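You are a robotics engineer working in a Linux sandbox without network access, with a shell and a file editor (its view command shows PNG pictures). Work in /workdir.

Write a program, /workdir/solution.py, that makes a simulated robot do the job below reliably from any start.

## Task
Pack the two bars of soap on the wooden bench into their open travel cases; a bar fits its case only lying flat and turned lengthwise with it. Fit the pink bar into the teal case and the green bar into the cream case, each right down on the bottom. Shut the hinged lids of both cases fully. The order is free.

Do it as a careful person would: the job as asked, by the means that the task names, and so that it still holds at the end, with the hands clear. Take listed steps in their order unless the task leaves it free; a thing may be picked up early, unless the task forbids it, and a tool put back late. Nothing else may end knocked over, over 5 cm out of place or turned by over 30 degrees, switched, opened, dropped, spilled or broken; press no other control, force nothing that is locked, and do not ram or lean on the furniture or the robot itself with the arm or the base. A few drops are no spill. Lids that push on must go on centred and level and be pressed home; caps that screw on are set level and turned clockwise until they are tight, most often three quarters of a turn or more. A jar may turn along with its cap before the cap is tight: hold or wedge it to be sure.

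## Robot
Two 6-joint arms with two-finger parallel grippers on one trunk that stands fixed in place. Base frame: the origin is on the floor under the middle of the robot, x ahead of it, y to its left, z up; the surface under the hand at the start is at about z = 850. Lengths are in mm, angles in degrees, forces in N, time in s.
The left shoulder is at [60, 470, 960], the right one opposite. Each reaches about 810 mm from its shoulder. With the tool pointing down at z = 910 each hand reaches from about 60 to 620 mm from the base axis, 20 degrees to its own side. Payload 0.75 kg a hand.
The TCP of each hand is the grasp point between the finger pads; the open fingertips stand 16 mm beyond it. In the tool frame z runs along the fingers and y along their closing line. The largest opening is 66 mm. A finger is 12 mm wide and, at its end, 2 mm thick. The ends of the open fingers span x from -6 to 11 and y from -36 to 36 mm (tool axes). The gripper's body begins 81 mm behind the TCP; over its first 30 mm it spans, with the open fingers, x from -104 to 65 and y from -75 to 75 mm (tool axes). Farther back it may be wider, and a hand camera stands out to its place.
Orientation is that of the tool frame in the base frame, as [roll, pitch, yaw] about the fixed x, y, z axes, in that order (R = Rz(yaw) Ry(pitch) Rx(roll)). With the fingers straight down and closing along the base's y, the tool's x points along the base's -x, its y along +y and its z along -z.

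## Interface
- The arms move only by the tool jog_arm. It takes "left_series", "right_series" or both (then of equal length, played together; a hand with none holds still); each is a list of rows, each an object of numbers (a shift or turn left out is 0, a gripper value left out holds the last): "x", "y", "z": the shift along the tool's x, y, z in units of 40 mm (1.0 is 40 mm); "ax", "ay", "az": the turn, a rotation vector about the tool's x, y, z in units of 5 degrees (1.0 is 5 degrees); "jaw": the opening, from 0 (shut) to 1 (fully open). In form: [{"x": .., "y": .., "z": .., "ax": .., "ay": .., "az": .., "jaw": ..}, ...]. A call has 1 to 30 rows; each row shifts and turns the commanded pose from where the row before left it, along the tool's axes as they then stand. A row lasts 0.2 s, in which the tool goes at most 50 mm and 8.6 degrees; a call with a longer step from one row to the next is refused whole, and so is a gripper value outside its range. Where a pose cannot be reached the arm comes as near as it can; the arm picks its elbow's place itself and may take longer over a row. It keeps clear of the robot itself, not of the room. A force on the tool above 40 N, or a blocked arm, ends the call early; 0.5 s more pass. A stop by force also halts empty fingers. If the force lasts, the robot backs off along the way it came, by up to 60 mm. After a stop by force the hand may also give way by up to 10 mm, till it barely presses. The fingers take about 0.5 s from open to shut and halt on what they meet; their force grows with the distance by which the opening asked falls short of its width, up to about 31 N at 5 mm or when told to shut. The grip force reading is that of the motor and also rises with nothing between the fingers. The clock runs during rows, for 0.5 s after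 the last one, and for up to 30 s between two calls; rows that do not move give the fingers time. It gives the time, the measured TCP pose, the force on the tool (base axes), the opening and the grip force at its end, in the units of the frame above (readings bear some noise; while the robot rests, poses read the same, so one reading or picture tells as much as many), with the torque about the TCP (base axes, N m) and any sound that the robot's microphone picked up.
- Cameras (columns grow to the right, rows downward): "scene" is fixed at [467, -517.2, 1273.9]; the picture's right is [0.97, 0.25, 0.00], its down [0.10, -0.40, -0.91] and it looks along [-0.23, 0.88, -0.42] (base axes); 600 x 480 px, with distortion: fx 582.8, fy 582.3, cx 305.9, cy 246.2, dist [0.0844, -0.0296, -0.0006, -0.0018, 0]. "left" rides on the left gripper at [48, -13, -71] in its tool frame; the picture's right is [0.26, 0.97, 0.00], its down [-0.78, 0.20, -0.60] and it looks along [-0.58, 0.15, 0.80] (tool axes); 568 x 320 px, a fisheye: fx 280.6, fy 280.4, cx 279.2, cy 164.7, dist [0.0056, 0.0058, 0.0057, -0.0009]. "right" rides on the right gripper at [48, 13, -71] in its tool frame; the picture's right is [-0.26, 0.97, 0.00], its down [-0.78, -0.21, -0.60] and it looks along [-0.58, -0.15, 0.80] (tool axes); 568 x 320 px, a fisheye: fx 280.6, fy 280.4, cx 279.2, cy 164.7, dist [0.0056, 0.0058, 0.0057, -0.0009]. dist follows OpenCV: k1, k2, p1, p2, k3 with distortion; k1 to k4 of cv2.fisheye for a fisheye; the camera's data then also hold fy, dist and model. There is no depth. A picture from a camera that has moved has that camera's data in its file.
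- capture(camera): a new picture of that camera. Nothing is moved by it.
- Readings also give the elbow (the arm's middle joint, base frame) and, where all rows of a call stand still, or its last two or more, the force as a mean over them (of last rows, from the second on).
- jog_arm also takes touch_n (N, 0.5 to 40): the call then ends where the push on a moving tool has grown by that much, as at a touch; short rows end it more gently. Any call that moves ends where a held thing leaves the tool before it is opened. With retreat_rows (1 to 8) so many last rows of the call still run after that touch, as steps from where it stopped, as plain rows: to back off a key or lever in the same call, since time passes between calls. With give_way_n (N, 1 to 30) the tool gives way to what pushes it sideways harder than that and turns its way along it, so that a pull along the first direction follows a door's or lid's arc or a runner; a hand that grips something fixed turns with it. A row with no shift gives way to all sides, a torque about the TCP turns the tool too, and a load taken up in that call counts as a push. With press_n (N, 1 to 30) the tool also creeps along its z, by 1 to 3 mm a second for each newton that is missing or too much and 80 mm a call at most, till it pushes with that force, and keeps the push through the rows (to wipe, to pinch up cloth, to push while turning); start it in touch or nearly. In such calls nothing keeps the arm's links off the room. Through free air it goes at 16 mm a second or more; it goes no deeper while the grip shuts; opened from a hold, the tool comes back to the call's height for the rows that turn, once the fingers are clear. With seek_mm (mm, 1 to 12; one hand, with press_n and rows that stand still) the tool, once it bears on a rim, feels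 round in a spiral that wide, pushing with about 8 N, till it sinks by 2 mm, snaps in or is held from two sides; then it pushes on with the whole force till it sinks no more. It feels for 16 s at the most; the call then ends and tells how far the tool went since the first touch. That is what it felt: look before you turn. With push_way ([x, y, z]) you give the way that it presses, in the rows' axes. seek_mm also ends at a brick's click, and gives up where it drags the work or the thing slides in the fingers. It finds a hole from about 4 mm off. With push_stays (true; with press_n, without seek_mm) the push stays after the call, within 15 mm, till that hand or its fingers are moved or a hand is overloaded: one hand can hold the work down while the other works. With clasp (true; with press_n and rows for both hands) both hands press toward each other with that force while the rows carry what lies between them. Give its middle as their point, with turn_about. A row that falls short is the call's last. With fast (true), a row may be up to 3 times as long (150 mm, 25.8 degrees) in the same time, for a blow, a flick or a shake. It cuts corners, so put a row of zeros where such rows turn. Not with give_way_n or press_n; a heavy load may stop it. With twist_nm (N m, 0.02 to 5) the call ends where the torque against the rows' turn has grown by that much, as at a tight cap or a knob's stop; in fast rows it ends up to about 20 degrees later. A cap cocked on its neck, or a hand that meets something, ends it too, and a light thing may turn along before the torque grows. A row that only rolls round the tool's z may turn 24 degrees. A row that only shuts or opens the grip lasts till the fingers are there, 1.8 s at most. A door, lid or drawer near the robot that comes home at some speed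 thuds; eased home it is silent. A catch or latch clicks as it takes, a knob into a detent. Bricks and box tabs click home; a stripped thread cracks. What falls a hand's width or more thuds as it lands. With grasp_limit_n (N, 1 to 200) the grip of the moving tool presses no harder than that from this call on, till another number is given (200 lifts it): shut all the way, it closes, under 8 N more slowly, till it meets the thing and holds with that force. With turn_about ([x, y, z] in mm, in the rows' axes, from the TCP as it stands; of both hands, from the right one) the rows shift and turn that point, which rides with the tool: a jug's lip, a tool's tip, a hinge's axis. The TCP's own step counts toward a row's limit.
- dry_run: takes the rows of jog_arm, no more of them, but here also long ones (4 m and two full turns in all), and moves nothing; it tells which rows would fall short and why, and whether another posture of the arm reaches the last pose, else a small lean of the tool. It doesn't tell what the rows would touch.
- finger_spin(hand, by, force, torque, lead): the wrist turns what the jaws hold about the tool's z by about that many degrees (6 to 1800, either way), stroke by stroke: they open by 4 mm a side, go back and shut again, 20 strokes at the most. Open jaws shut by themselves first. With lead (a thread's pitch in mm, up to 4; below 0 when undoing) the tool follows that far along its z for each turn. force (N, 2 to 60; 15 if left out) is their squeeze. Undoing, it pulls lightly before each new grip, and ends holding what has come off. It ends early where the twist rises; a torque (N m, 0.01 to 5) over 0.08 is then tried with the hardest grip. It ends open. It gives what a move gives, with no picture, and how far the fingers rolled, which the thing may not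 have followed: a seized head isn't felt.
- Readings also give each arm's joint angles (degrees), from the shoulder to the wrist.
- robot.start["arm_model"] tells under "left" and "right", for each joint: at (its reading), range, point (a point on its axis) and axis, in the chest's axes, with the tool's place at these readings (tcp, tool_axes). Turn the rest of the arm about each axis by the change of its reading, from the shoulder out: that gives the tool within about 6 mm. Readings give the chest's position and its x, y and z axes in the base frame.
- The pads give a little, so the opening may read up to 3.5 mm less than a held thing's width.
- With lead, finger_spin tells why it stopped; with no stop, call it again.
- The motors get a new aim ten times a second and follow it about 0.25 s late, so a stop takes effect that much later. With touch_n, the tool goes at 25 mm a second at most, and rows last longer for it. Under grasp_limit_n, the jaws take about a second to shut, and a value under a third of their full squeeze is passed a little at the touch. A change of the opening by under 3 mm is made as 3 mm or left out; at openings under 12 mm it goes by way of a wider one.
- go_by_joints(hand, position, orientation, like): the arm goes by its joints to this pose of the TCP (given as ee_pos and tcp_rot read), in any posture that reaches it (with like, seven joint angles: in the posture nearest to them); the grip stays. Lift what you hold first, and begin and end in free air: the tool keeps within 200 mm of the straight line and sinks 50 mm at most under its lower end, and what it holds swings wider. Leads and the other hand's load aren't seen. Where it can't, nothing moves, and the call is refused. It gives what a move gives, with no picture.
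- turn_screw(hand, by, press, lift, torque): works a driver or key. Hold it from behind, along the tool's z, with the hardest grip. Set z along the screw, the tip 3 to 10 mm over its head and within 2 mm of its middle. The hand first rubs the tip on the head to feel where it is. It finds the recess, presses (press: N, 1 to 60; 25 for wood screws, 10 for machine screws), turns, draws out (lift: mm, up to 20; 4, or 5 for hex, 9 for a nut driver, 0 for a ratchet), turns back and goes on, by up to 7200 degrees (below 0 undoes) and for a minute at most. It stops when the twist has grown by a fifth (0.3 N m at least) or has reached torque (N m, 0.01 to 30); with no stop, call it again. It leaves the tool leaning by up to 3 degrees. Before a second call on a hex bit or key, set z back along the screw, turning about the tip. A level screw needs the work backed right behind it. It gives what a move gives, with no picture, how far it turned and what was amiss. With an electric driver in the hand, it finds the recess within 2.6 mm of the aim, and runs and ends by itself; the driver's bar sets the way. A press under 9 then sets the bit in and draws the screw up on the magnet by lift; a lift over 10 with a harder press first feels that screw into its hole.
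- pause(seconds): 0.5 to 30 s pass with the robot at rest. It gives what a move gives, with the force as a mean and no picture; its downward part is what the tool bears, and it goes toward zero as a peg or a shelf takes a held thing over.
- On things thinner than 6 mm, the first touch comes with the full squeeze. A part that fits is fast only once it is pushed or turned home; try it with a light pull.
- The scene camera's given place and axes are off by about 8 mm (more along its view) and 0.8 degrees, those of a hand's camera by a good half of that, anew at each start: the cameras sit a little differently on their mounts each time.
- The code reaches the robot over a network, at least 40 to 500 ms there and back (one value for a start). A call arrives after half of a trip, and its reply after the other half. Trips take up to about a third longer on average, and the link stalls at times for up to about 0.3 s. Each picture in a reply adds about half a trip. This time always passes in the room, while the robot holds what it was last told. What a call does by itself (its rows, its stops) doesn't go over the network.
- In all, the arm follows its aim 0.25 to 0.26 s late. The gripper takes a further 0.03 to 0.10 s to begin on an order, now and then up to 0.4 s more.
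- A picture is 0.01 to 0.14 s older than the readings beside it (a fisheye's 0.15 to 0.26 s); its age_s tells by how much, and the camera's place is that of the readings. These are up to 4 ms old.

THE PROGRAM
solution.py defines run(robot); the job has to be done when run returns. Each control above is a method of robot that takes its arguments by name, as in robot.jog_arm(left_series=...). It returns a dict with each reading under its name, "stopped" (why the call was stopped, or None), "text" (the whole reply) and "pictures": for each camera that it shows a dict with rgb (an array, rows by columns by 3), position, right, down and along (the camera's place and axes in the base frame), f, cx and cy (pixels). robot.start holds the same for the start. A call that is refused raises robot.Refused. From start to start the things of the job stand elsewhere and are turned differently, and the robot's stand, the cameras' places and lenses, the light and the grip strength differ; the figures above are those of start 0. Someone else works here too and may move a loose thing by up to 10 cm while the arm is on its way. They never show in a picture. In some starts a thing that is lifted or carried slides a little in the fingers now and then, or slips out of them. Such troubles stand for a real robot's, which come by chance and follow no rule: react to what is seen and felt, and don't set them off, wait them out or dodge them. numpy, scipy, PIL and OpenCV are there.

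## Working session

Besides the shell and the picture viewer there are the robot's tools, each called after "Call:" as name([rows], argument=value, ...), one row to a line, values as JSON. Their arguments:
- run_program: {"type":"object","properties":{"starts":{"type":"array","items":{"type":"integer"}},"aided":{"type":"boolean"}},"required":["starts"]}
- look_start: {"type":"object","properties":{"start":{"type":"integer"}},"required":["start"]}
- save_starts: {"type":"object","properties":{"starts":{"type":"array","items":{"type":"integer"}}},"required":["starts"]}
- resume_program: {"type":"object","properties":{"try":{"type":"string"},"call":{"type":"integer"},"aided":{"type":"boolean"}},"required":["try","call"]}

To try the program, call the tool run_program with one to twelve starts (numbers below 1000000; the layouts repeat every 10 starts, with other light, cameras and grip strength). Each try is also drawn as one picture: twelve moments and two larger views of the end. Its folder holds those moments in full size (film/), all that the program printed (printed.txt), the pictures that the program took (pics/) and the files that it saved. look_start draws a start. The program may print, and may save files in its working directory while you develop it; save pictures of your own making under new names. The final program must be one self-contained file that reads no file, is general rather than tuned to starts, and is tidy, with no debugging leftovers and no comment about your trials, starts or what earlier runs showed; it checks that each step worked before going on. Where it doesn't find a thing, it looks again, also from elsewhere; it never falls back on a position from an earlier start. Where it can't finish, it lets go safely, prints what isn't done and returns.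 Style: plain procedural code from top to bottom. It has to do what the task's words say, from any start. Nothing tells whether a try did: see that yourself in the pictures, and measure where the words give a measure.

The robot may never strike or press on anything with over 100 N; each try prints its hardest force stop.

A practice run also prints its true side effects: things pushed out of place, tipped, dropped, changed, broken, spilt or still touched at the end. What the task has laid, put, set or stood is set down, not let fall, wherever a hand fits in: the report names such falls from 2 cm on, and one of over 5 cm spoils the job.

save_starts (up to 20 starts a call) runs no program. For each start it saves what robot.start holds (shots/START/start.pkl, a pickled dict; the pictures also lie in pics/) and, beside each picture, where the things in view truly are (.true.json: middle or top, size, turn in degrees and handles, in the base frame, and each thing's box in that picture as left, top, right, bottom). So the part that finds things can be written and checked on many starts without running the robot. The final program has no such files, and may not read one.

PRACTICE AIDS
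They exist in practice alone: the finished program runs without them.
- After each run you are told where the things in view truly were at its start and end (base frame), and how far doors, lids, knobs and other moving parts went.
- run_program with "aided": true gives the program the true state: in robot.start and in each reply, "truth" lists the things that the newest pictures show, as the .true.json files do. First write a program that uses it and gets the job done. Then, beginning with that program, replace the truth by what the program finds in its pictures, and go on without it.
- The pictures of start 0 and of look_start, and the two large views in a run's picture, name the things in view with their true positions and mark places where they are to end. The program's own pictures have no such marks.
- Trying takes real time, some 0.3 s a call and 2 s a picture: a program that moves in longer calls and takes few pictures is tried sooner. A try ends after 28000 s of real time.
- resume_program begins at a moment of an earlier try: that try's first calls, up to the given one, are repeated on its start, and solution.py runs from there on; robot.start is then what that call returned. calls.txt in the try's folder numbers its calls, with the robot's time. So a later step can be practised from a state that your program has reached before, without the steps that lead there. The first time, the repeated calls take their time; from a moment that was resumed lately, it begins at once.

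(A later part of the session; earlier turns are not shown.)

```bash
cd /workdir && ls && wc -l src/*.py && cat src/p1_base.py
```

```text
a1.py
a10.py
a11.py
a12.py
a2.py
a3.py
a4.py
a5.py
a6.py
a7.py
a8.py
a9.py
build.sh
dev.py
ed.py
fing.pkl
fit0.py
fits0.pkl
kin.py
mo.py
mont.py
pics
rows.pkl
rp.py
runs
shots
show_truth.py
solution.py
src
src_v1
start0
t1.py
t2.py
t3.py
t4.py
v1.py
var1.py
   95 src/dbg.py
  244 src/p1_base.py
  198 src/p2_vision.py
  176 src/p3_find.py
  294 src/p4_move.py
  269 src/p5_task.py
 1276 total
"""Packs two bars of soap into their travel cases and shuts the lids.

The arms are soft and their readings are a few degrees off, so everything is measured with
the hand cameras: outlines of the bars, cases and fingers are fitted to each picture, and one
Kalman filter keeps the places of the things together with the errors of both arms.
Lengths are in mm and angles in degrees; a pose is a 4 x 4 matrix.
"""
import itertools
from types import SimpleNamespace

import cv2
import numpy as np
from numpy.linalg import inv, norm
from scipy.spatial.transform import Rotation

PAIRS = (("pink bar", "teal case"), ("green bar", "cream case"))
BENCH = 850.0
WORK_AREA = np.array([[200.0, -480.0], [640.0, 620.0]])
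# The top view of the work area: the size of its cells, and their places (rows go with y).
CELL, MAP_HEIGHT = 3.0, BENCH + 20
MAP_GRID = np.stack(np.broadcast_arrays(*np.meshgrid(*[np.arange(*ends, CELL) for ends in WORK_AREA.T]), MAP_HEIGHT), -1)

# A thing's frame lies in the middle of its underside, x lengthwise; a case's hinge is at +y.
BAR_HALF = np.array([39.0, 25.0, 13.0])
CASE_HALF = np.array([47.0, 32.0, 15.0])
CASE_FLOOR, CASE_RIM = 4.0, 30.0
HINGE = np.array([0.0, 32.0, 31.0])
LID_THICKNESS, LID_OPEN = 7.6, 125.0

FULL_GAP = 66.0
FINGERTIP = np.array([3.5, 0.0, 16.7])
DOWN = np.diag([-1.0, 1.0, -1.0, 1.0])
JOINTS = [0, 1, 3, 4, 5, 6]
# How far each joint stops from its aim when it comes from above and from below.
JOINT_LAG = np.array([[0.12, 2.15, 0.77, 0.12, 0.23, 0.2], [-0.13, 0.2, -0.04, -0.12, -0.25, -0.18]])


# ---------------------------------------------------------------- geometry

def frame(shift=(0, 0, 0), turn=(0, 0, 0)):
    """The pose with this origin and this rotation vector."""
    pose = np.eye(4)
    pose[:3, :3] = cv2.Rodrigues(np.radians(np.array(turn, float)))[0]
    pose[:3, 3] = shift
    return pose


def raised(pose, height):
    return frame((0, 0, height)) @ pose


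def turn_of(pose):
    return Rotation.from_matrix(pose[:3, :3]).as_rotvec(degrees=True)


def yaw_of(pose):
    return np.degrees(np.arctan2(pose[1, 0], pose[0, 0]))


def apply(pose, points):
    return np.asarray(points, float) @ pose[:3, :3].T + pose[:3, 3]


def unit(vectors):
    return vectors / (norm(vectors, axis=-1, keepdims=True) + 1e-12)


def rounded_box(low, high, radius, steps):
    """Points on the corners of a box with rounded edges."""
    low, high = np.array(low, float), np.array(high, float)
    a, b = np.meshgrid(*[np.linspace(0, np.pi / 2, steps)] * 2)
    corner = np.stack([np.cos(a) * np.cos(b), np.sin(a) * np.cos(b), np.sin(b)], -1).reshape(-1, 3)
    corner = (high - low) / 2 + radius * (corner - 1)
    return np.vstack([(low + high) / 2 + corner * s for s in itertools.product((1, -1), repeat=3)])


def case_ring(inset, height):
    """Points round the wall of a case, so far in from its outside."""
    angle = np.radians(np.linspace(0, 90, 7))
    radius = 14.4 - inset
    corner = CASE_HALF[:2] - 14.4 + radius * np.c_[np.cos(angle), np.sin(angle)]
    ring = np.vstack([corner * s for s in itertools.product((1, -1), repeat=2)])
    return np.c_[ring, np.full(len(ring), height)]


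def lid_frame(angle):
    return frame(HINGE, (-angle, 0, 0))


def finger_parts(gap):
    """The two wedges, then the two knuckles behind them, as convex parts in the tool frame."""
    wedge = [[-1.5, -0.1, 16.7], [8.6, -0.1, 16.7], [-1.5, 1.8, 16.7], [8.6, 1.8, 16.7],
             [-17.5, 4.2, -30], [18.3, 6.2, -30], [-17.5, 20.8, -30], [18.3, 20.8, -30]]
    knuckle = [[x, y, z] for y in (5, 29) for x, z in ((-18, -30), (25, -44), (29, -52), (24, -80), (-35, -80))]
    return [(np.array(part) + [0, gap / 2, 0]) * [1, side, 1] for part in (wedge, knuckle) for side in (1, -1)]


BAR_SHAPE = rounded_box(-BAR_HALF * [1, 1, 0], BAR_HALF * [1, 1, 2], 10.5, 6)
CASE_SHAPE = np.vstack([case_ring(*ring) for ring in ((0, 29), (0, 7), (0.9, 3.6), (3.2, 1.1), (7, 0))])
CASE_MOUTH = case_ring(3, 29)
LID_SHAPE = rounded_box((-47, -64, 0.5), (47, 0, LID_THICKNESS), 3, 4)
TAB_SHAPE = rounded_box((-12, -73, 1.5), (12, -60, 4.7), 0.7, 2)


# ---------------------------------------------------------------- arms and their kinematics

def make_arm(start, hand, slots):
    model = start["arm_model"][hand]
    side = 1 if hand == "left" else -1
    chest = np.array(start["chest position"])
    tool = frame(chest + model["tcp"])
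    tool[:3, :3] = Rotation.from_matrix(np.transpose(model["tool_axes"])).as_matrix()
    mount = frame((48, -12.6 * side, -70.5), (0, 0, 90 - 14.83 * side)) @ frame(turn=(-36.62, 0, 0))
    points = chest + np.array(model["point"])[JOINTS]
    arm = SimpleNamespace(
        hand=hand, side=side, slots=slots, tool=tool, mount=mount, points=points, shoulder=points[1],
        axes=unit(np.array(model["axis"])[JOINTS]), at=np.array(model["at"])[JOINTS],
        limits=np.array(model["range"], float)[JOINTS], lag=JOINT_LAG.copy(), rising=np.zeros(6, int),
        aim=None, load=None, parked=False, asked_gap=None, heard="")
    read(arm, start)
    return arm


def forward(arm, joints):
    """The tool's pose at these joint angles, and its change per degree of each joint."""
    pose, points, axes = np.eye(4), [], []
    for point, axis, angle in zip(arm.points, arm.axes, joints - arm.at):
        points.append(apply(pose, point))
        axes.append(pose[:3, :3] @ axis)
        step = frame(turn=axis * angle)
        step[:3, 3] = point - step[:3, :3] @ point
        pose = pose @ step
    pose = pose @ arm.tool
    return pose, np.hstack([np.radians(np.cross(axes, pose[:3, 3] - points)), axes]).T


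def inverse(arm, goal, joints):
    """The joint angles near the given ones that reach a pose, or None."""
    weight = np.array([1, 1, 1, 3.5, 3.5, 3.5])
    for _ in range(30):
        pose, jacobian = forward(arm, joints)
        error = weight * np.r_[goal[:3, 3] - pose[:3, 3], turn_of(goal @ inv(pose))]
        if norm(error) < 0.01:
            return joints
        jacobian = jacobian * weight[:, None]
        step = np.linalg.solve(jacobian.T @ jacobian + 0.002 * np.eye(6), jacobian.T @ error)
        joints = joints + step * min(1, 20 / np.abs(step).max())
    return None


def read(arm, reply):
    """Takes over the arm's readings; the pose reads finer than the joints do."""
    pose = frame(reply[arm.hand + "_ee_pos"])
    pose[:3, :3] = Rotation.from_euler("xyz", reply[arm.hand + "_tcp_rot"], degrees=True).as_matrix()
    coarse = np.array(reply[arm.hand + "_joint angles"])[JOINTS]
    fine = inverse(arm, pose, coarse)
    arm.joints = coarse if fine is None else fine
    arm.gap = reply[arm.hand + "_finger_gap"]


# ---------------------------------------------------------------- what is known of arms and things

def make_thing(name, slots):
    """A thing without an anchor is not found yet, lost or, if it is a bar that is done, packed.
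    A case that has been handled may hold its bar and have its lid at any angle."""
    return SimpleNamespace(name=name, is_case="case" in name, slots=slots, anchor=None, last_place=None,
                           holder=None, handled=False, done=False)


def make_world(robot):
    """The filter's state holds, in this order: the error of a single picture (pose and edge
    offset); for each arm the errors of its joints, its base and its camera mount; and for
    each thing a shift and a turn from its anchor pose and the angle of its lid."""
    slots = iter(np.split(np.arange(72), np.cumsum([7, 15, 15, 7, 7, 7, 7])))
    world = SimpleNamespace(robot=robot, state=np.zeros(72), covariance=np.zeros((72, 72)), blur=next(slots))
    world.arms = [make_arm(robot.start, hand, next(slots)) for hand in ("left", "right")]
    world.things = {name: make_thing(name, next(slots)) for pair in PAIRS for name in pair}
    for bar, case in PAIRS:
        world.things[bar].case = world.things[case]
    world.fingers = make_thing("fingers", next(slots))
    world.fingers.anchor = np.eye(4)
    world.bare = np.zeros(MAP_GRID.shape[:2], np.float32)
    for arm in world.arms:
        loosen(world, arm.slots, [1, 0.7, 0.7, 3, 3, 3, 2, 2, 3, 2.6, 2.6, 5, 0.3, 0.3, 0.3])
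    return world


def loosen(world, slots, spread):
    world.covariance[slots, slots] += np.square(spread)


def restart(world, slots, spread):
    world.state[slots] = 0
    world.covariance[slots] = 0
    world.covariance[:, slots] = 0
    loosen(world, slots, spread)


def set_thing(world, thing, anchor, spread, lid=0.0, holder=None):
    """Forgets where a thing was and starts from this pose (in the tool frame, if it is held)."""
    thing.anchor, thing.holder = anchor, holder
    restart(world, thing.slots, spread)
    world.state[thing.slots[6]] = lid


def lose(thing, place):
    thing.anchor, thing.holder, thing.last_place = None, None, place


def is_lost(thing):
    return thing.anchor is None and (thing.is_case or not thing.done)


def tool_pose(arm, state, joints=None):
    """Where the tool truly is at these joint readings."""
    error = state[arm.slots]
    return frame(error[6:9]) @ forward(arm, (arm.joints if joints is None else joints) + error[:6])[0]


def camera_mount(arm, state):
    error = state[arm.slots]
    return arm.mount @ frame(error[9:12], error[12:])


def camera_pose(arm, state):
    return tool_pose(arm, state) @ camera_mount(arm, state)


def own_pose(thing, state):
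    """A thing's pose in the base frame or, if it is held, in the tool frame."""
    change = state[thing.slots]
    return thing.anchor @ frame(change[:3], change[3:6])


def lid_angle(thing, state):
    return state[thing.slots[6]]


def apart(world, thing, other):
    return norm((own_pose(thing, world.state) - own_pose(other, world.state))[:2, 3])


def standing_things(world):
    return [thing for thing in world.things.values() if thing.anchor is not None and thing.holder is None]
```

```bash
cd /workdir && cat src/p2_vision.py src/p3_find.py
```

```text
# ---------------------------------------------------------------- outlines in pictures

def project(picture, points):
    """Fisheye pixels of points in the camera's frame."""
    radius = norm(points[..., :2], axis=-1) + 1e-9
    angle = np.arctan2(radius, points[..., 2])
    scale = angle * np.polyval([*picture["dist"][::-1], 1], angle ** 2) / radius
    return points[..., :2] * scale[..., None] * [picture["f"], picture["fy"]] + [picture["cx"], picture["cy"]]


def outline(picture, pose, vertices):
    """Evenly spaced points on the outline of a convex part, their pixels and outward normals."""
    seen = apply(pose, vertices)
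    ahead = unit(unit(seen).mean(0))
    across = unit(np.cross([0.1, 1, 0], ahead))
    flat = seen @ np.c_[across, np.cross(ahead, across)] / np.maximum(seen @ ahead, 1)[:, None]
    order = cv2.convexHull(np.float32(1000 * flat), returnPoints=False)[:, 0]
    corners = vertices[np.r_[order, order[0]]]
    length = np.r_[0, np.cumsum(norm(np.diff(project(picture, apply(pose, corners)), axis=0), axis=1))]
    spots = np.linspace(0, length[-1], int(np.clip(length[-1] / 3, 8, 300)), endpoint=False) + 0.2
    points, onward = [np.stack([np.interp(s, length, c) for c in corners.T], 1) for s in (spots, spots + 0.1)]
    pixels = project(picture, apply(pose, points))
    normals = unit(project(picture, apply(pose, onward)) - pixels)[:, ::-1] * [1, -1]
    return points, pixels, normals * np.sign(np.sum((pixels - pixels.mean(0)) * normals))


def parts_of(thing, arm):
    """The convex parts of a thing, each with whether it turns with the lid."""
    if thing.name == "fingers":
        return [(part, False) for part in finger_parts(arm.gap)]
    if thing.is_case:
        return [(CASE_SHAPE, False), (LID_SHAPE, True), (TAB_SHAPE, True)]
    return [(BAR_SHAPE, False)]


def seen_from(arm, thing, state):
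    """A thing's pose in the frame of this arm's camera."""
    carried = thing.holder is arm or thing.name == "fingers"
    return inv(camera_mount(arm, state) if carried else camera_pose(arm, state)) @ own_pose(thing, state)


def outlines(view, thing, state):
    pose = seen_from(view.arm, thing, state)
    lid = pose @ lid_frame(lid_angle(thing, state))
    return [outline(view.picture, lid if hinged else pose, part) for part, hinged in parts_of(thing, view.arm)]


def cover(view, shapes, margin):
    """The mask of the pixels within so many pixels of any of these outlines."""
    mask = np.zeros(view.rgb.shape[:2], np.uint8)
    for _, pixels, _ in shapes:
        polygon = np.int32(np.round(pixels * 8))
        cv2.fillPoly(mask, [polygon], 1, shift=3)
        if margin:
            cv2.polylines(mask, [polygon], True, 1, 2 * margin, shift=3)
    return mask


def masked(mask, pixels):
    columns, rows = np.int32(np.clip(np.round(pixels), 0, np.array(mask.shape[::-1]) - 1)).T
    return mask[rows, columns] > 0


def sample(image, pixels):
    pixels = np.float32(pixels)
    return cv2.remap(image, pixels[..., 0], pixels[..., 1], cv2.INTER_LINEAR)


def make_view(arm, picture):
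    rgb = cv2.GaussianBlur(np.float32(picture["rgb"]), (0, 0), 0.6)
    return SimpleNamespace(arm=arm, picture=picture, rgb=rgb)


def hidden_from(world, view, thing):
    """The pixels where a thing's outline cannot be trusted to show."""
    others = [] if thing is world.fingers else [world.fingers]
    if thing.holder is None and thing is not world.fingers:
        others += [other for other in standing_things(world) if other is not thing]
    if view.arm.load not in (None, thing):
        others.append(view.arm.load)
    mask = np.zeros(view.rgb.shape[:2], np.uint8)
    for other in others:
        shapes = outlines(view, other, world.state)
        if other.is_case and not thing.is_case and apart(world, thing, other) < 60:
            mouth = outline(view.picture, seen_from(view.arm, other, world.state), CASE_MOUTH)
            mask |= cover(view, shapes[:1], 0) & ~cover(view, [mouth], 0)
        else:
            mask |= cover(view, shapes, 4)
    mask[:3] = mask[-3:] = mask[:, :3] = mask[:, -3:] = 1
    return mask


# Weights of log red, green and blue that are higher inside a thing than outside, and the least step.
CONTRAST = {
    "pink bar": ((0.4, -1.4, 1), 0.09), "green bar": ((-1, 1, 0), 0.2), "teal case": ((-1, 1, 0), 0.2),
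    "cream case": ((-1, 0, 1), 0.05), "mouth": ((-0.3, -0.4, -0.3), 0.1), "fingers": ((-0.3, -0.4, -0.3), 0.4)}


def find_edges(view, pixels, normals, reach, kind):
    """How far along each normal the edge lies, or NaN where there is none."""
    weights, least = CONTRAST[kind]
    steps = np.arange(-reach - 2.5, reach + 2.6, 0.5)
    line = pixels[:, None] + normals[:, None] * steps[:, None]
    along = normals[:, None, ::-1] * [1, -1]
    colours = np.mean([sample(view.rgb, line + k * along) for k in (-1, 0, 1)], 0)
    contrast = np.log(colours + 8) @ weights
    fall = contrast[:, 2:-8] - contrast[:, 8:-2]
    # Cream is cooler than the wood, but warmer than most else that may lie behind it.
    strength = np.maximum(fall, -fall - 0.03) if kind == "cream case" else fall
    best = np.argmax(strength * (1 - 0.4 * (steps[5:-5] / reach) ** 2), 1)
    rows = np.arange(len(pixels))
    window = rows[:, None], best[:, None] + np.arange(11)
    if kind == "cream case":
        profile = -contrast[window] * np.sign(fall[rows, best])[:, None]
    else:
        profile = np.einsum("nsc,nc->ns", colours[window], colours[window][:, -1] - colours[window][:, 0])
    slope = np.maximum(np.diff(profile), 0) ** 2 + 1e-12
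    offset = steps[best + 5] + slope @ np.arange(-2.25, 2.3, 0.5) / slope.sum(1)
    return np.where(strength[rows, best] > least, offset, np.nan)


def match_edges(view, thing, state, hidden, reach):
    """Pairs the visible points of a thing's outline with edges of the picture."""
    shapes = outlines(view, thing, state)
    masks = [cover(view, [shape], 0) for shape in shapes]
    lines = [(shape, hinged, thing.name, masks[:i] + masks[i + 1:])
             for i, (shape, (_, hinged)) in enumerate(zip(shapes, parts_of(thing, view.arm)))]
    if thing.name == "cream case" and not thing.handled:
        pose = seen_from(view.arm, thing, state)
        mouth = outline(view.picture, pose, CASE_MOUTH)
        outward = np.sign(mouth[0]) * np.maximum(np.abs(mouth[0]) - (CASE_HALF - 14.4), 0) * [1, 1, 0]
        near = np.sum(outward * (inv(pose)[:3, 3] - mouth[0]), 1) > 0
        lines.append(([column[near] for column in mouth], False, "mouth", masks[1:]))
    found = []
    for (points, pixels, normals), hinged, kind, others in lines:
        free = ~masked(np.maximum.reduce([hidden, *others]), pixels + 2.5 * normals) & ~masked(hidden, pixels)
        if kind == "fingers":
            free &= points[:, 2] > -15
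        if free.any():
            offsets = find_edges(view, pixels[free], normals[free], reach, kind)
            found.append(np.c_[points[free], np.full(free.sum(), hinged), pixels[free], normals[free], offsets])
    table = np.vstack(found) if found else np.zeros((0, 9))
    return SimpleNamespace(points=table[:, :3], hinged=table[:, 3:4] > 0, pixels=table[:, 4:6], normals=table[:, 6:8],
                           offsets=table[:, 8], in_view=1 - masked(hidden, np.vstack([shape[1] for shape in shapes])).mean())


def edge_errors(world, view, thing, state, edges):
    """How far the edges lie outside the outline that this state predicts, in pixels."""
    blur = state[world.blur]
    pose = seen_from(view.arm, thing, state) @ frame(blur[:3], blur[3:6])
    points = np.where(edges.hinged, apply(lid_frame(lid_angle(thing, state)), edges.points), edges.points)
    moved = project(view.picture, apply(pose, points)) - edges.pixels
    return edges.offsets - np.sum(moved * edges.normals, 1) - blur[6]


def fit(world, view, thing, guess=None, reaches=(8, 6, 4, 3, 2)):
    """One iterated Kalman update from a thing's outline; the world itself is left as it is.

    The result tells how many outline points were in view, which share of them lie on an edge,
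    and how surprising the new state is."""
    restart(world, world.blur, [0.2, 0.2, 0.2, 0.15, 0.15, 0.15, 0.3])
    slots = np.r_[world.blur, view.arm.slots, thing.slots]
    state = world.state if guess is None else guess
    hidden = hidden_from(world, view, thing)
    cross = world.covariance[:, slots]
    for reach in reaches:
        edges = match_edges(view, thing, state, hidden, reach)
        found = np.isfinite(edges.offsets)
        if found.sum() < 12:
            return SimpleNamespace(in_view=edges.in_view, count=len(found), support=0.0, surprise=0.0)
        errors = edge_errors(world, view, thing, state, edges)[found]
        nudged = [edge_errors(world, view, thing, state + 0.01 * (np.arange(len(state)) == i), edges)[found] for i in slots]
        jacobian = (errors[:, None] - np.transpose(nudged)) / 0.01
        target = errors + jacobian @ (state - world.state)[slots]
        for scale in (reach / 2, reach / 4, reach / 4):
            weighted = jacobian.T / (1 + (errors / scale) ** 2) / max(1, reach / 3)
            gain = inv(np.eye(len(slots)) + weighted @ jacobian @ cross[slots]) @ weighted
            pull = gain @ target
            state = world.state + cross @ pull
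            errors = target - jacobian @ cross[slots] @ pull
    return SimpleNamespace(
        state=state, covariance=world.covariance - cross @ gain @ jacobian @ cross.T, in_view=edges.in_view, count=len(found),
        support=np.sum(np.abs(errors) < 1.2) / len(found), surprise=np.sqrt(abs(pull @ cross[slots] @ pull)))


def accept(world, result):
    world.state = result.state
    world.covariance = (result.covariance + result.covariance.T) / 2


def calibrate_camera(world, view):
    """Finds how the camera sits on the hand from the outline of the fingers."""
    result = fit(world, view, world.fingers, reaches=(30, 25, 20, 12, 8, 5, 3, 2, 2))
    if result.support > 0.6:
        accept(world, result)
    return result.support > 0.6


# ---------------------------------------------------------------- finding things by their colour

def ramp(values, zero, one):
    return np.clip((values - zero) / (one - zero), 0, 1)


def colour_map(logs, name):
    """How much each pixel looks like the thing, from 0 to 1, by its colour against the wood's."""
    red, green, blue = np.moveaxis(logs, -1, 0)
    warm, yellow = red - green, green - blue
    if name == "pink bar":
        return ramp(0.4 * warm - yellow, 0.15, 0.3) * ramp(warm, -0.15, -0.05)
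    if name == "green bar":
        return ramp(warm, -0.2, -0.35) * ramp(yellow, -0.2, -0.1) * ramp(green, -0.4, -0.1)
    if name == "teal case":
        return ramp(warm, -0.25, -0.4) * ramp(yellow, -0.08, -0.18) * ramp(yellow, -0.6, -0.48)
    return ramp(warm + yellow, -0.05, -0.17) * ramp(yellow, -0.3, -0.2) * ramp(warm, -0.3, -0.2) * ramp(green, -1.2, -0.8)


def map_cells(points, eye):
    """Where points fall on the top view when they are seen from the eye."""
    flat = eye[:2] + (points[..., :2] - eye[:2]) * (eye[2] - MAP_HEIGHT) / np.maximum(eye[2] - points[..., 2:], 15)
    return (flat - WORK_AREA[0]) / CELL


def map_pixels(world, view):
    """The pixel of each cell of the top view, and which pixels are clear of the hand and its load."""
    in_hand = [world.fingers] + [view.arm.load] * (view.arm.load is not None)
    clear = 1 - cover(view, [shape for part in in_hand for shape in outlines(view, part, world.state)], 3)
    return project(view.picture, apply(inv(camera_pose(view.arm, world.state)), MAP_GRID)), clear


def against_wood(view, pixels, clear):
    """The picture's log colours less those of the bench's wood."""
    logs = np.log(cv2.GaussianBlur(view.rgb, (0, 0), 0.8) + 4)
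    bench = sample(logs, pixels)[sample(np.float32(clear), pixels) > 0.99]
    warm, yellow = -np.diff(bench).T
    wood = bench[(warm > 0) & (warm < 0.5) & (yellow > 0.1)]
    return logs - np.median(wood if len(wood) > 100 else logs.reshape(-1, 3), 0)


def filling(view, thing, state, colour, hidden):
    """How much more of the thing's colour there is inside its outline than just outside."""
    shapes = outlines(view, thing, state)
    inside, around = cover(view, shapes, 0), cover(view, shapes, 8) - cover(view, shapes, 2)
    return cv2.mean(colour, inside * (1 - hidden))[0] - cv2.mean(colour, around * (1 - hidden))[0]


def guesses(world, view, thing, colour, visible):
    """Poses and lid angles at which the thing's silhouette matches its colour in the top view, the best first."""
    yaws = range(0, 360 if thing.is_case else 180, 10)
    lids = (LID_OPEN, 90, 55, 25, 0) if thing.handled else (LID_OPEN * thing.is_case,)
    eye = camera_pose(view.arm, world.state)[:3, 3]
    blobs = cv2.GaussianBlur(colour * visible, (0, 0), 6)
    peaks = np.argwhere((blobs == cv2.dilate(blobs, np.ones((15, 15)))) & (blobs > 0.3))
    half, play = 36, 14
    padded = np.pad(np.where(visible, colour, np.float32(0.4)), half + play, constant_values=0.4)
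    found = []
    for row, column in sorted(peaks, key=lambda peak: -blobs[tuple(peak)])[:12]:
        patch = padded[row:row + 2 * (half + play) + 1, column:column + 2 * (half + play) + 1]
        place = np.r_[WORK_AREA[0] + CELL * np.array([column, row]), BENCH]
        if thing.anchor is not None and norm(place - own_pose(thing, world.state)[:3, 3]) > 170:
            continue
        for yaw, lid in itertools.product(yaws, lids):
            pose = frame(place, (0, 0, yaw))
            shapes = [map_cells(apply(pose @ lid_frame(lid) if hinged else pose, part), eye) for part, hinged in parts_of(thing, view.arm)]
            middle = np.vstack(shapes).mean(0)
            inside = np.zeros((2 * half + 1,) * 2, np.uint8)
            for shape in shapes:
                cv2.fillConvexPoly(inside, cv2.convexHull(np.int32(np.round(shape - middle + half))), 1)
            around = cv2.dilate(inside, cv2.getStructuringElement(cv2.MORPH_ELLIPSE, (9, 9))) - inside
            template = np.float32(inside / inside.sum() - around / max(around.sum(), 1))
            _, score, _, best = cv2.minMaxLoc(cv2.matchTemplate(patch, template, cv2.TM_CCORR))
            pose[:2, 3] += CELL * (np.array(best) - play + [column, row] - middle)
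            found.append((score, pose, lid))
    distinct = []
    for score, pose, lid in sorted(found, key=lambda guess: -guess[0]):
        alike = [norm(pose[:3, 3] - other[:3, 3]) < 15 and norm(turn_of(inv(other) @ pose)) < 25 and abs(lid - other_lid) < 20
                 for _, other, other_lid in distinct]
        if score > 0.3 and len(distinct) < 5 and not any(alike):
            distinct.append((score, pose, lid))
    return distinct


def convincing(thing, result):
    return result.count >= 25 and result.support > (0.53 if thing.is_case or thing.holder else 0.75) and result.surprise < 5


def track(world, view, thing):
    """Fits a thing where it is expected; the result is taken over if it convinces."""
    for reaches in ((8, 6, 4, 3, 2), (20, 14, 10, 6, 4, 3, 2)):
        result = fit(world, view, thing, reaches=reaches)
        if convincing(thing, result):
            accept(world, result)
            break
    return result


def search(world, view, thing):
    """Looks for a thing all over the picture, and tells whether it is there."""
    pixels, clear = map_pixels(world, view)
    logs = against_wood(view, pixels, clear)
    names = next(pair for pair in PAIRS if thing.name in pair) if thing.handled else [thing.name]
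    colour = np.float32(np.max([colour_map(logs, name) for name in names], 0))
    anchor, trials = thing.anchor, []
    for _, pose, lid in guesses(world, view, thing, sample(colour, pixels), sample(np.float32(clear), pixels) > 0.99):
        trial = SimpleNamespace(**{**vars(world), "state": world.state.copy(), "covariance": world.covariance.copy()})
        set_thing(trial, thing, pose, [40, 40, 0, 0, 0, 20, 8 if thing.handled else 2 * thing.is_case], lid)
        result = fit(trial, view, thing)
        if convincing(thing, result) and result.in_view > 0.6:
            fill = filling(view, thing, result.state, colour, hidden_from(trial, view, thing))
            if fill + result.support > 1.7:
                trials.append((result.support + fill, result, pose, seen_from(view.arm, thing, result.state)))
    thing.anchor = anchor
    if not trials:
        return False
    _, result, pose, seen = max(trials, key=lambda trial: trial[0])
    if anchor is not None:
        # It may be the arm that is off, and not the thing that has moved.
        change = inv(thing.anchor) @ camera_pose(view.arm, world.state) @ seen
        if not thing.is_case and change[0, 0] < 0:
            change = change @ frame(turn=(0, 0, 180))
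        guess = world.state.copy()
        guess[thing.slots[:6]] = np.r_[change[:3, 3], turn_of(change)]
        unmoved = fit(world, view, thing, guess, reaches=(4, 4, 3, 2))
        if convincing(thing, unmoved) and unmoved.surprise < 3.5:
            accept(world, unmoved)
            return True
    thing.anchor = pose
    accept(world, result)
    return True


def is_seated(world, view, bar):
    """Tells whether the picture shows a bar lying flat on the bottom of its case."""
    seat = own_pose(bar.case, world.state) @ frame((0, 0, CASE_FLOOR))
    set_thing(world, bar, seat, [4, 3, 4, 4, 4, 4, 0])
    result = fit(world, view, bar)
    lose(bar, seat[:3, 3])
    if not convincing(bar, result) or result.in_view < 0.4:
        return False
    x, y, z, roll, pitch = result.state[bar.slots[:5]]
    return abs(x) < 8 and abs(y) < 7 and z < 4 and max(abs(roll), abs(pitch)) < 6


def note_bare_wood(world, view):
    pixels, clear = map_pixels(world, view)
    eye = camera_pose(view.arm, world.state)[:3, 3]
    visible = (sample(np.float32(clear), pixels) > 0.99) & (norm(MAP_GRID - eye, axis=-1) < 2 * (eye[2] - BENCH))
    tint = np.abs(np.diff(sample(against_wood(view, pixels, clear), pixels))).max(-1)
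    world.bare[visible] = tint[visible] < 0.13


def observe(world, arm):
    """Takes a picture, updates all that it shows, and returns the things that were seen.
    A thing that should be in plain view and is not is lost."""
    view = make_view(arm, world.robot.capture(camera=arm.hand)["pictures"][arm.hand])
    seen = []
    for thing in sorted(world.things.values(), key=lambda thing: (thing.holder is None, thing.anchor is None, "cream" in thing.name)):
        if thing.holder is arm:
            loosen(world, thing.slots, [4, 0.5, 5, 1, 6, 1, 0])
            found = convincing(thing, track(world, view, thing))
        elif thing.anchor is not None:
            result = track(world, view, thing)
            found = convincing(thing, result) or result.in_view > 0.25 and search(world, view, thing)
            if not found and result.in_view > 0.7 and result.support < 0.4:
                lose(thing, own_pose(thing, world.state)[:3, 3])
        elif is_lost(thing) and not thing.is_case and thing.case in seen and thing.case.handled and is_seated(world, view, thing):
            found = thing.done = True
        else:
            found = is_lost(thing) and search(world, view, thing)
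        seen += [thing] * bool(found)
    note_bare_wood(world, view)
    return seen
```

```bash
cd /workdir && cat src/p4_move.py
```

```text
# ---------------------------------------------------------------- keeping clear

CLUTTER = 36.0


def block(shape):
    """Points 10 mm apart or less that fill a shape's bounding box."""
    sides = [np.linspace(low, high, int((high - low) / 10) + 2) for low, high in zip(shape.min(0), shape.max(0))]
    return np.array(list(itertools.product(*sides)))


def obstacles(world, ignored=None):
    """Points all over the bars, cases and lids."""
    points = [np.zeros((1, 3))]
    for thing in standing_things(world):
        if thing is not ignored:
            pose = own_pose(thing, world.state)
            lid = pose @ lid_frame(lid_angle(thing, world.state))
            points += [apply(lid if hinged else pose, block(part)) for part, hinged in parts_of(thing, None)]
    return np.vstack(points)


def hand_boxes(gap, load=None):
    """Boxes (pose in the tool frame, half size) round the body, the camera, the fingers and a held bar."""
    spans = [((-125, -75, -200), (65, 75, -81)), ((25, -38, -110), (85, 38, -58))]
    levels = (17, 11, 4, -4, -14, -28, -48, -81)
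    for side, (tip, top) in itertools.product((1, -1), zip(levels, levels[1:])):
        back, front, thick = [np.interp(top, [-81, -48, -30, 17], sizes) for sizes in ([-35, -28, -18, -3], [30, 30, 19, 9], [42, 30, 21, 2])]
        spans.append(((back, side * gap / 2, top), (front, side * (gap / 2 + thick), tip)))
    boxes = [(frame(np.add(low, high) / 2), np.abs(np.subtract(high, low)) / 2) for low, high in spans]
    return boxes + ([] if load is None else [(load @ frame((0, 0, BAR_HALF[2])), BAR_HALF)])


def corners(pose, boxes):
    signs = np.array(list(itertools.product((1, -1), repeat=3)))
    return np.vstack([apply(pose @ middle, signs * half) for middle, half in boxes])


def clearance(pose, boxes, points):
    """The hand's distance from the points, and its body's from clutter and from the back of the bench."""
    gaps = [norm(np.maximum(np.abs(apply(inv(pose @ middle), points)) - half, 0), axis=1).min() for middle, half in boxes]
    body = corners(pose, boxes[:2])
    back = np.maximum(WORK_AREA[1, 0] + 25 - body[:, 0], body[:, 2] - BENCH - 200)
    return min(*gaps, body[:, 2].min() - BENCH - CLUTTER + 10, back.min())


def solve(world, arm, pose):
    """The joint readings at which the tool truly has this pose, or None if it is out of easy reach."""
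    error = world.state[arm.slots]
    swing = [np.degrees(np.arctan2(*(apply(p, (0, 0, -200)) - arm.shoulder)[1::-1])) for p in (arm.tool, pose)]
    seed = arm.at.copy()
    seed[0] += (swing[1] - swing[0]) * arm.axes[0, 2]
    seed[5] += (yaw_of(pose) - yaw_of(arm.tool) - swing[1] + swing[0]) * arm.axes[5, 2]
    if norm(apply(pose, (0, 0, -200)) - arm.shoulder) > 598:
        return None
    joints = inverse(arm, frame(-error[6:9]) @ pose, seed)
    if joints is None:
        return None
    joints = (joints - error[:6] + 180) % 360 - 180
    inside = np.all((joints > arm.limits[:, 0] + 6) & (joints < arm.limits[:, 1] - 6))
    return joints if inside and abs(joints[3]) < 80 and joints[4] > 15 else None


def line(world, arm, goal, detour=(0, 0, 0), pace=25):
    """Tool poses from here to the goal joints, straight or swung out by the detour, eased at both ends."""
    start, end = [tool_pose(arm, world.state, joints)[:3, 3] for joints in (arm.joints, goal)]
    length = max(norm(end - start) + 2 * norm(detour), 3.5 * np.abs(goal - arm.joints).max())
    poses = []
    for part in (1 - np.cos(np.linspace(0, np.pi, int(1.5 * length / pace) + 3)[1:])) / 2:
        pose = tool_pose(arm, world.state, arm.joints + part * (goal - arm.joints))
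        pose[:3, 3] = start + part * (end - start) + np.array(detour) * min(1, 6 * part, 6 - 6 * part)
        poses.append(pose)
    return poses


def joint_path(world, arm, poses):
    error, joints, path = world.state[arm.slots], arm.joints, []
    for pose in poses:
        joints = inverse(arm, frame(-error[6:9]) @ pose, joints + error[:6])
        if joints is None:
            return None
        joints = joints - error[:6]
        path.append(joints)
    return path


def route(world, arm, goal):
    """The joint path to a pose with the least detour that keeps clear of everything, or None."""
    joints = solve(world, arm, goal)
    if joints is None:
        return None
    here = tool_pose(arm, world.state)
    boxes = hand_boxes(arm.gap, arm.load and own_pose(arm.load, world.state))
    points = obstacles(world)
    floor = min(BENCH + CLUTTER + 5, *[corners(pose, boxes)[:, 2].min() - 4 for pose in (here, goal)])
    tightest = min(clearance(pose, boxes, points) for pose in (here, goal))
    sideways = unit(np.cross(goal[:3, 3] - here[:3, 3], [0, 0, 1]))
    inward = unit((arm.shoulder - (goal + here)[:3, 3] / 2) * [1, 1, 0])
    detours = sorted(itertools.product((0, 25, 60, 110), (0, 50, -50, 100, -100), (0, 40)), key=lambda d: 8 * d[0] + abs(d[1]) + d[2])
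    for margin in (20, 8):
        for up, aside, back in detours:
            poses = line(world, arm, joints, np.array([0, 0, up]) + aside * sideways + back * inward, pace=25 if arm.load else 35)
            ends = [min(norm((pose - end)[:3, 3]) for end in (here, goal)) for pose in poses]
            if all(corners(pose, boxes)[:, 2].min() > floor and clearance(pose, boxes, points) >= min(margin, 0.8 * tightest + 0.1 * near)
                   for pose, near in zip(poses, ends)):
                path = joint_path(world, arm, poses)
                if path:
                    return path
    return None


# ---------------------------------------------------------------- moving

def lag_scale(arm, joints):
    """The shoulder's lag grows with the arm's stretch."""
    stretch = norm((apply(forward(arm, joints)[0], (0, 0, -120)) - arm.shoulder)[:2])
    return np.array([1, stretch / 420, 1, 1, 1, 1])


def anchor_aim(world, arm):
    """Jogs are steps from the commanded pose, so that is set afresh wherever it is not known."""
    here = forward(arm, arm.joints)[0]
    arm.aim = raised(here, 10)
    angles = Rotation.from_matrix(here[:3, :3]).as_euler("xyz", degrees=True)
    try:
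        read(arm, world.robot.go_by_joints(hand=arm.hand, position=arm.aim[:3, 3].tolist(), orientation=angles.tolist()))
    except world.robot.Refused:
        arm.aim = here


def jog(world, arm, rows):
    """Runs rows and then lets the arm come to rest; tells whether they all ran.
    A bar that has left the fingers is lost."""
    rows = rows + [{}]
    for first in range(0, len(rows), 30):
        reply = world.robot.jog_arm(**{arm.hand + "_series": rows[first:first + 30]})
        read(arm, reply)
        arm.heard += str(reply.get("heard", ""))
        if arm.load and (arm.gap < 42 or "left the tool" in str(reply["stopped"])):
            let_go(world, arm)
        if reply["stopped"]:
            arm.aim = None
            return False
    return True


def let_go(world, arm):
    bar, arm.load = arm.load, None
    lose(bar, np.r_[tool_pose(arm, world.state)[:2, 3], BENCH])


def drive(world, arm, path, learn=True):
    """Follows a joint path, each joint aimed past its friction; in free air the friction is learnt."""
    if arm.aim is None:
        anchor_aim(world, arm)
    rows, start, last = [], arm.joints, arm.joints
    for joints in path:
        moved = np.abs(joints - last) > 0.04
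        arm.rising = np.where(moved, joints > last, arm.rising)
        last = np.where(moved, joints, last)
        aim = forward(arm, joints - arm.lag[arm.rising, range(6)] * lag_scale(arm, joints))[0]
        whole = inv(arm.aim) @ aim
        count = int(max(norm(whole[:3, 3]) / 48, norm(turn_of(whole)) / 8.3)) + 1
        marks = [frame(whole[:3, 3] * k / count, turn_of(whole) * k / count) for k in range(count + 1)]
        for before, after in zip(marks, marks[1:]):
            step = inv(before) @ after
            rows.append(dict(zip(("x", "y", "z", "ax", "ay", "az"), np.r_[step[:3, 3] / 40, turn_of(step) / 5].tolist())))
        arm.aim = aim
    ran = jog(world, arm, rows)
    travel = min(np.abs(arm.joints - start).max() / 30, 2)
    loosen(world, arm.slots[:6], np.sqrt(travel) * np.array([0.04, 0.04, 0.04, 0.12, 0.12, 0.12]))
    if ran and learn:
        arm.lag[arm.rising, range(6)] += 0.5 * (arm.joints - path[-1]) / lag_scale(arm, path[-1])
        arm.lag = np.clip(arm.lag, JOINT_LAG - 0.8, JOINT_LAG + 0.8)
    return ran


def miss(world, arm, goal):
    """How far the fingertips are from where the goal pose has them."""
    return apply(tool_pose(arm, world.state), FINGERTIP) - apply(goal, FINGERTIP)


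def step(world, arm, goal, pace=20, learn=True):
    """Goes straight toward a pose, once; tells whether nothing stopped it."""
    joints = solve(world, arm, goal)
    path = joints is not None and joint_path(world, arm, line(world, arm, joints, pace=pace))
    return bool(path) and drive(world, arm, path, learn)


def move(world, arm, goal, pace=20, within=4.0):
    """Goes straight to a pose and corrects; tells whether the tool got there."""
    for _ in range(4):
        if norm(miss(world, arm, goal)) < within or not step(world, arm, goal, pace):
            break
    return norm(miss(world, arm, goal)) < within + 2


def travel(world, arm, goal):
    """Goes to a pose by a clear way; tells whether the tool got there."""
    path = route(world, arm, goal)
    arm.parked = arm.parked and path is None
    return path is not None and drive(world, arm, path) and move(world, arm, goal, within=5)


def descend(world, arm, goal, height):
    """Goes down to so far above a pose, provided that the tool is over it."""
    here = tool_pose(arm, world.state)
    if norm((goal - here)[:2, 3]) > 10 or norm(turn_of(goal @ inv(here))) > 10:
        return False
    return move(world, arm, raised(goal, height), pace=8, within=4 if height > 4 else 2.5)


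def withdraw(world, arm, height):
    """Takes the fingertips up to this height over the bench, and inward if the arm is too short."""
    here = tool_pose(arm, world.state)
    rise = BENCH + height - apply(here, FINGERTIP)[2]
    inward = unit((arm.shoulder - here[:3, 3]) * [1, 1, 0])
    goals = [frame(back * inward) @ raised(here, rise) for back in (0, 10, 20, 35, 50)]
    goals = [goal for goal in goals if solve(world, arm, goal) is not None]
    return rise < 3 or bool(goals) and step(world, arm, goals[0], pace=12)


def set_gap(world, arm, gap):
    if gap != arm.asked_gap:
        arm.asked_gap = gap
        jog(world, arm, [{"jaw": gap / FULL_GAP}, {}])


def facing(arm, point, tilt, swing):
    """The tool's orientation with the camera toward the shoulder, swung about the vertical and tilted outward."""
    heading = np.degrees(np.arctan2(*(np.asarray(point) - arm.shoulder)[1::-1]))
    return frame(turn=(0, 0, heading)) @ frame(turn=(0, -tilt, 0)) @ frame(turn=(0, 0, swing)) @ DOWN


def placed(orientation, tool_point, point):
    """The pose with this orientation that brings a point of the tool frame to a point of the room."""
    pose = orientation.copy()
    pose[:3, 3] = point - orientation[:3, :3] @ tool_point
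    return pose


def park(world, arm):
    spot = np.array([290.0, 450.0 * arm.side, BENCH + 230])
    arm.parked = arm.parked or travel(world, arm, placed(facing(arm, spot, 0, 0), FINGERTIP, spot))
    return arm.parked


def use(world, arm):
    """Gets the other arm out of the way."""
    return all(park(world, other) for other in world.arms if other is not arm)


def look_at(world, arm, point, distance, swing=0, orientation=None):
    """Brings a point between the open fingers in the picture and observes; returns what was seen."""
    eye = arm.mount[:3, 3]
    orientations = [] if orientation is None else [orientation]
    orientations += [facing(arm, point, tilt, turn) for turn in (swing, 0) for tilt in (0, 10, 20, 30, 40)]
    boxes, points = hand_boxes(arm.gap), obstacles(world)
    for orientation, farther in itertools.product(orientations, (0, 25, 50)):
        pose = placed(orientation, eye + (distance + farther) * unit([0, 0, 24] - eye), point)
        clear = corners(pose, boxes)[:, 2].min() > BENCH + CLUTTER + 5 and clearance(pose, boxes, points) > 15
        if clear and travel(world, arm, pose):
            return observe(world, arm)
    return []


def inspect(world, arm, thing, orientation=None, swing=0):
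    """Looks closely at a thing, from other sides too if need be; if no look shows it, it is lost."""
    for view in ((190, swing, orientation), (220, swing + 45), (220, swing - 45)):
        if thing.anchor is None:
            return False
        middle = (0, 15 * (lid_angle(thing, world.state) > 60), 25) if thing.is_case else (0, 0, 13)
        middle = apply(own_pose(thing, world.state), middle)
        if thing in look_at(world, arm, middle, *view):
            return True
    lose(thing, middle)
    return False


def locate(world, things):
    """Looks for those of the things that are lost: where they last were, and then all over the bench."""
    views = []
    for thing in things:
        if thing.last_place is not None:
            arm = min(world.arms, key=lambda arm: norm(arm.shoulder - thing.last_place) + 120 * arm.parked)
            views += [([thing], arm, thing.last_place, *view) for view in ((270, 0), (340, 45), (340, -45))]
    for (x, swing), arm, y in itertools.product(((370, 0), (300, 35), (450, -35)), world.arms[::-1], (330, 150, 0)):
        views.append((things, arm, np.array([x, y * arm.side, BENCH]), 380, swing))
    for wanted, arm, point, distance, swing in views:
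        if any(map(is_lost, wanted)) and use(world, arm):
            look_at(world, arm, point, distance, swing)
    return not any(map(is_lost, things))
```

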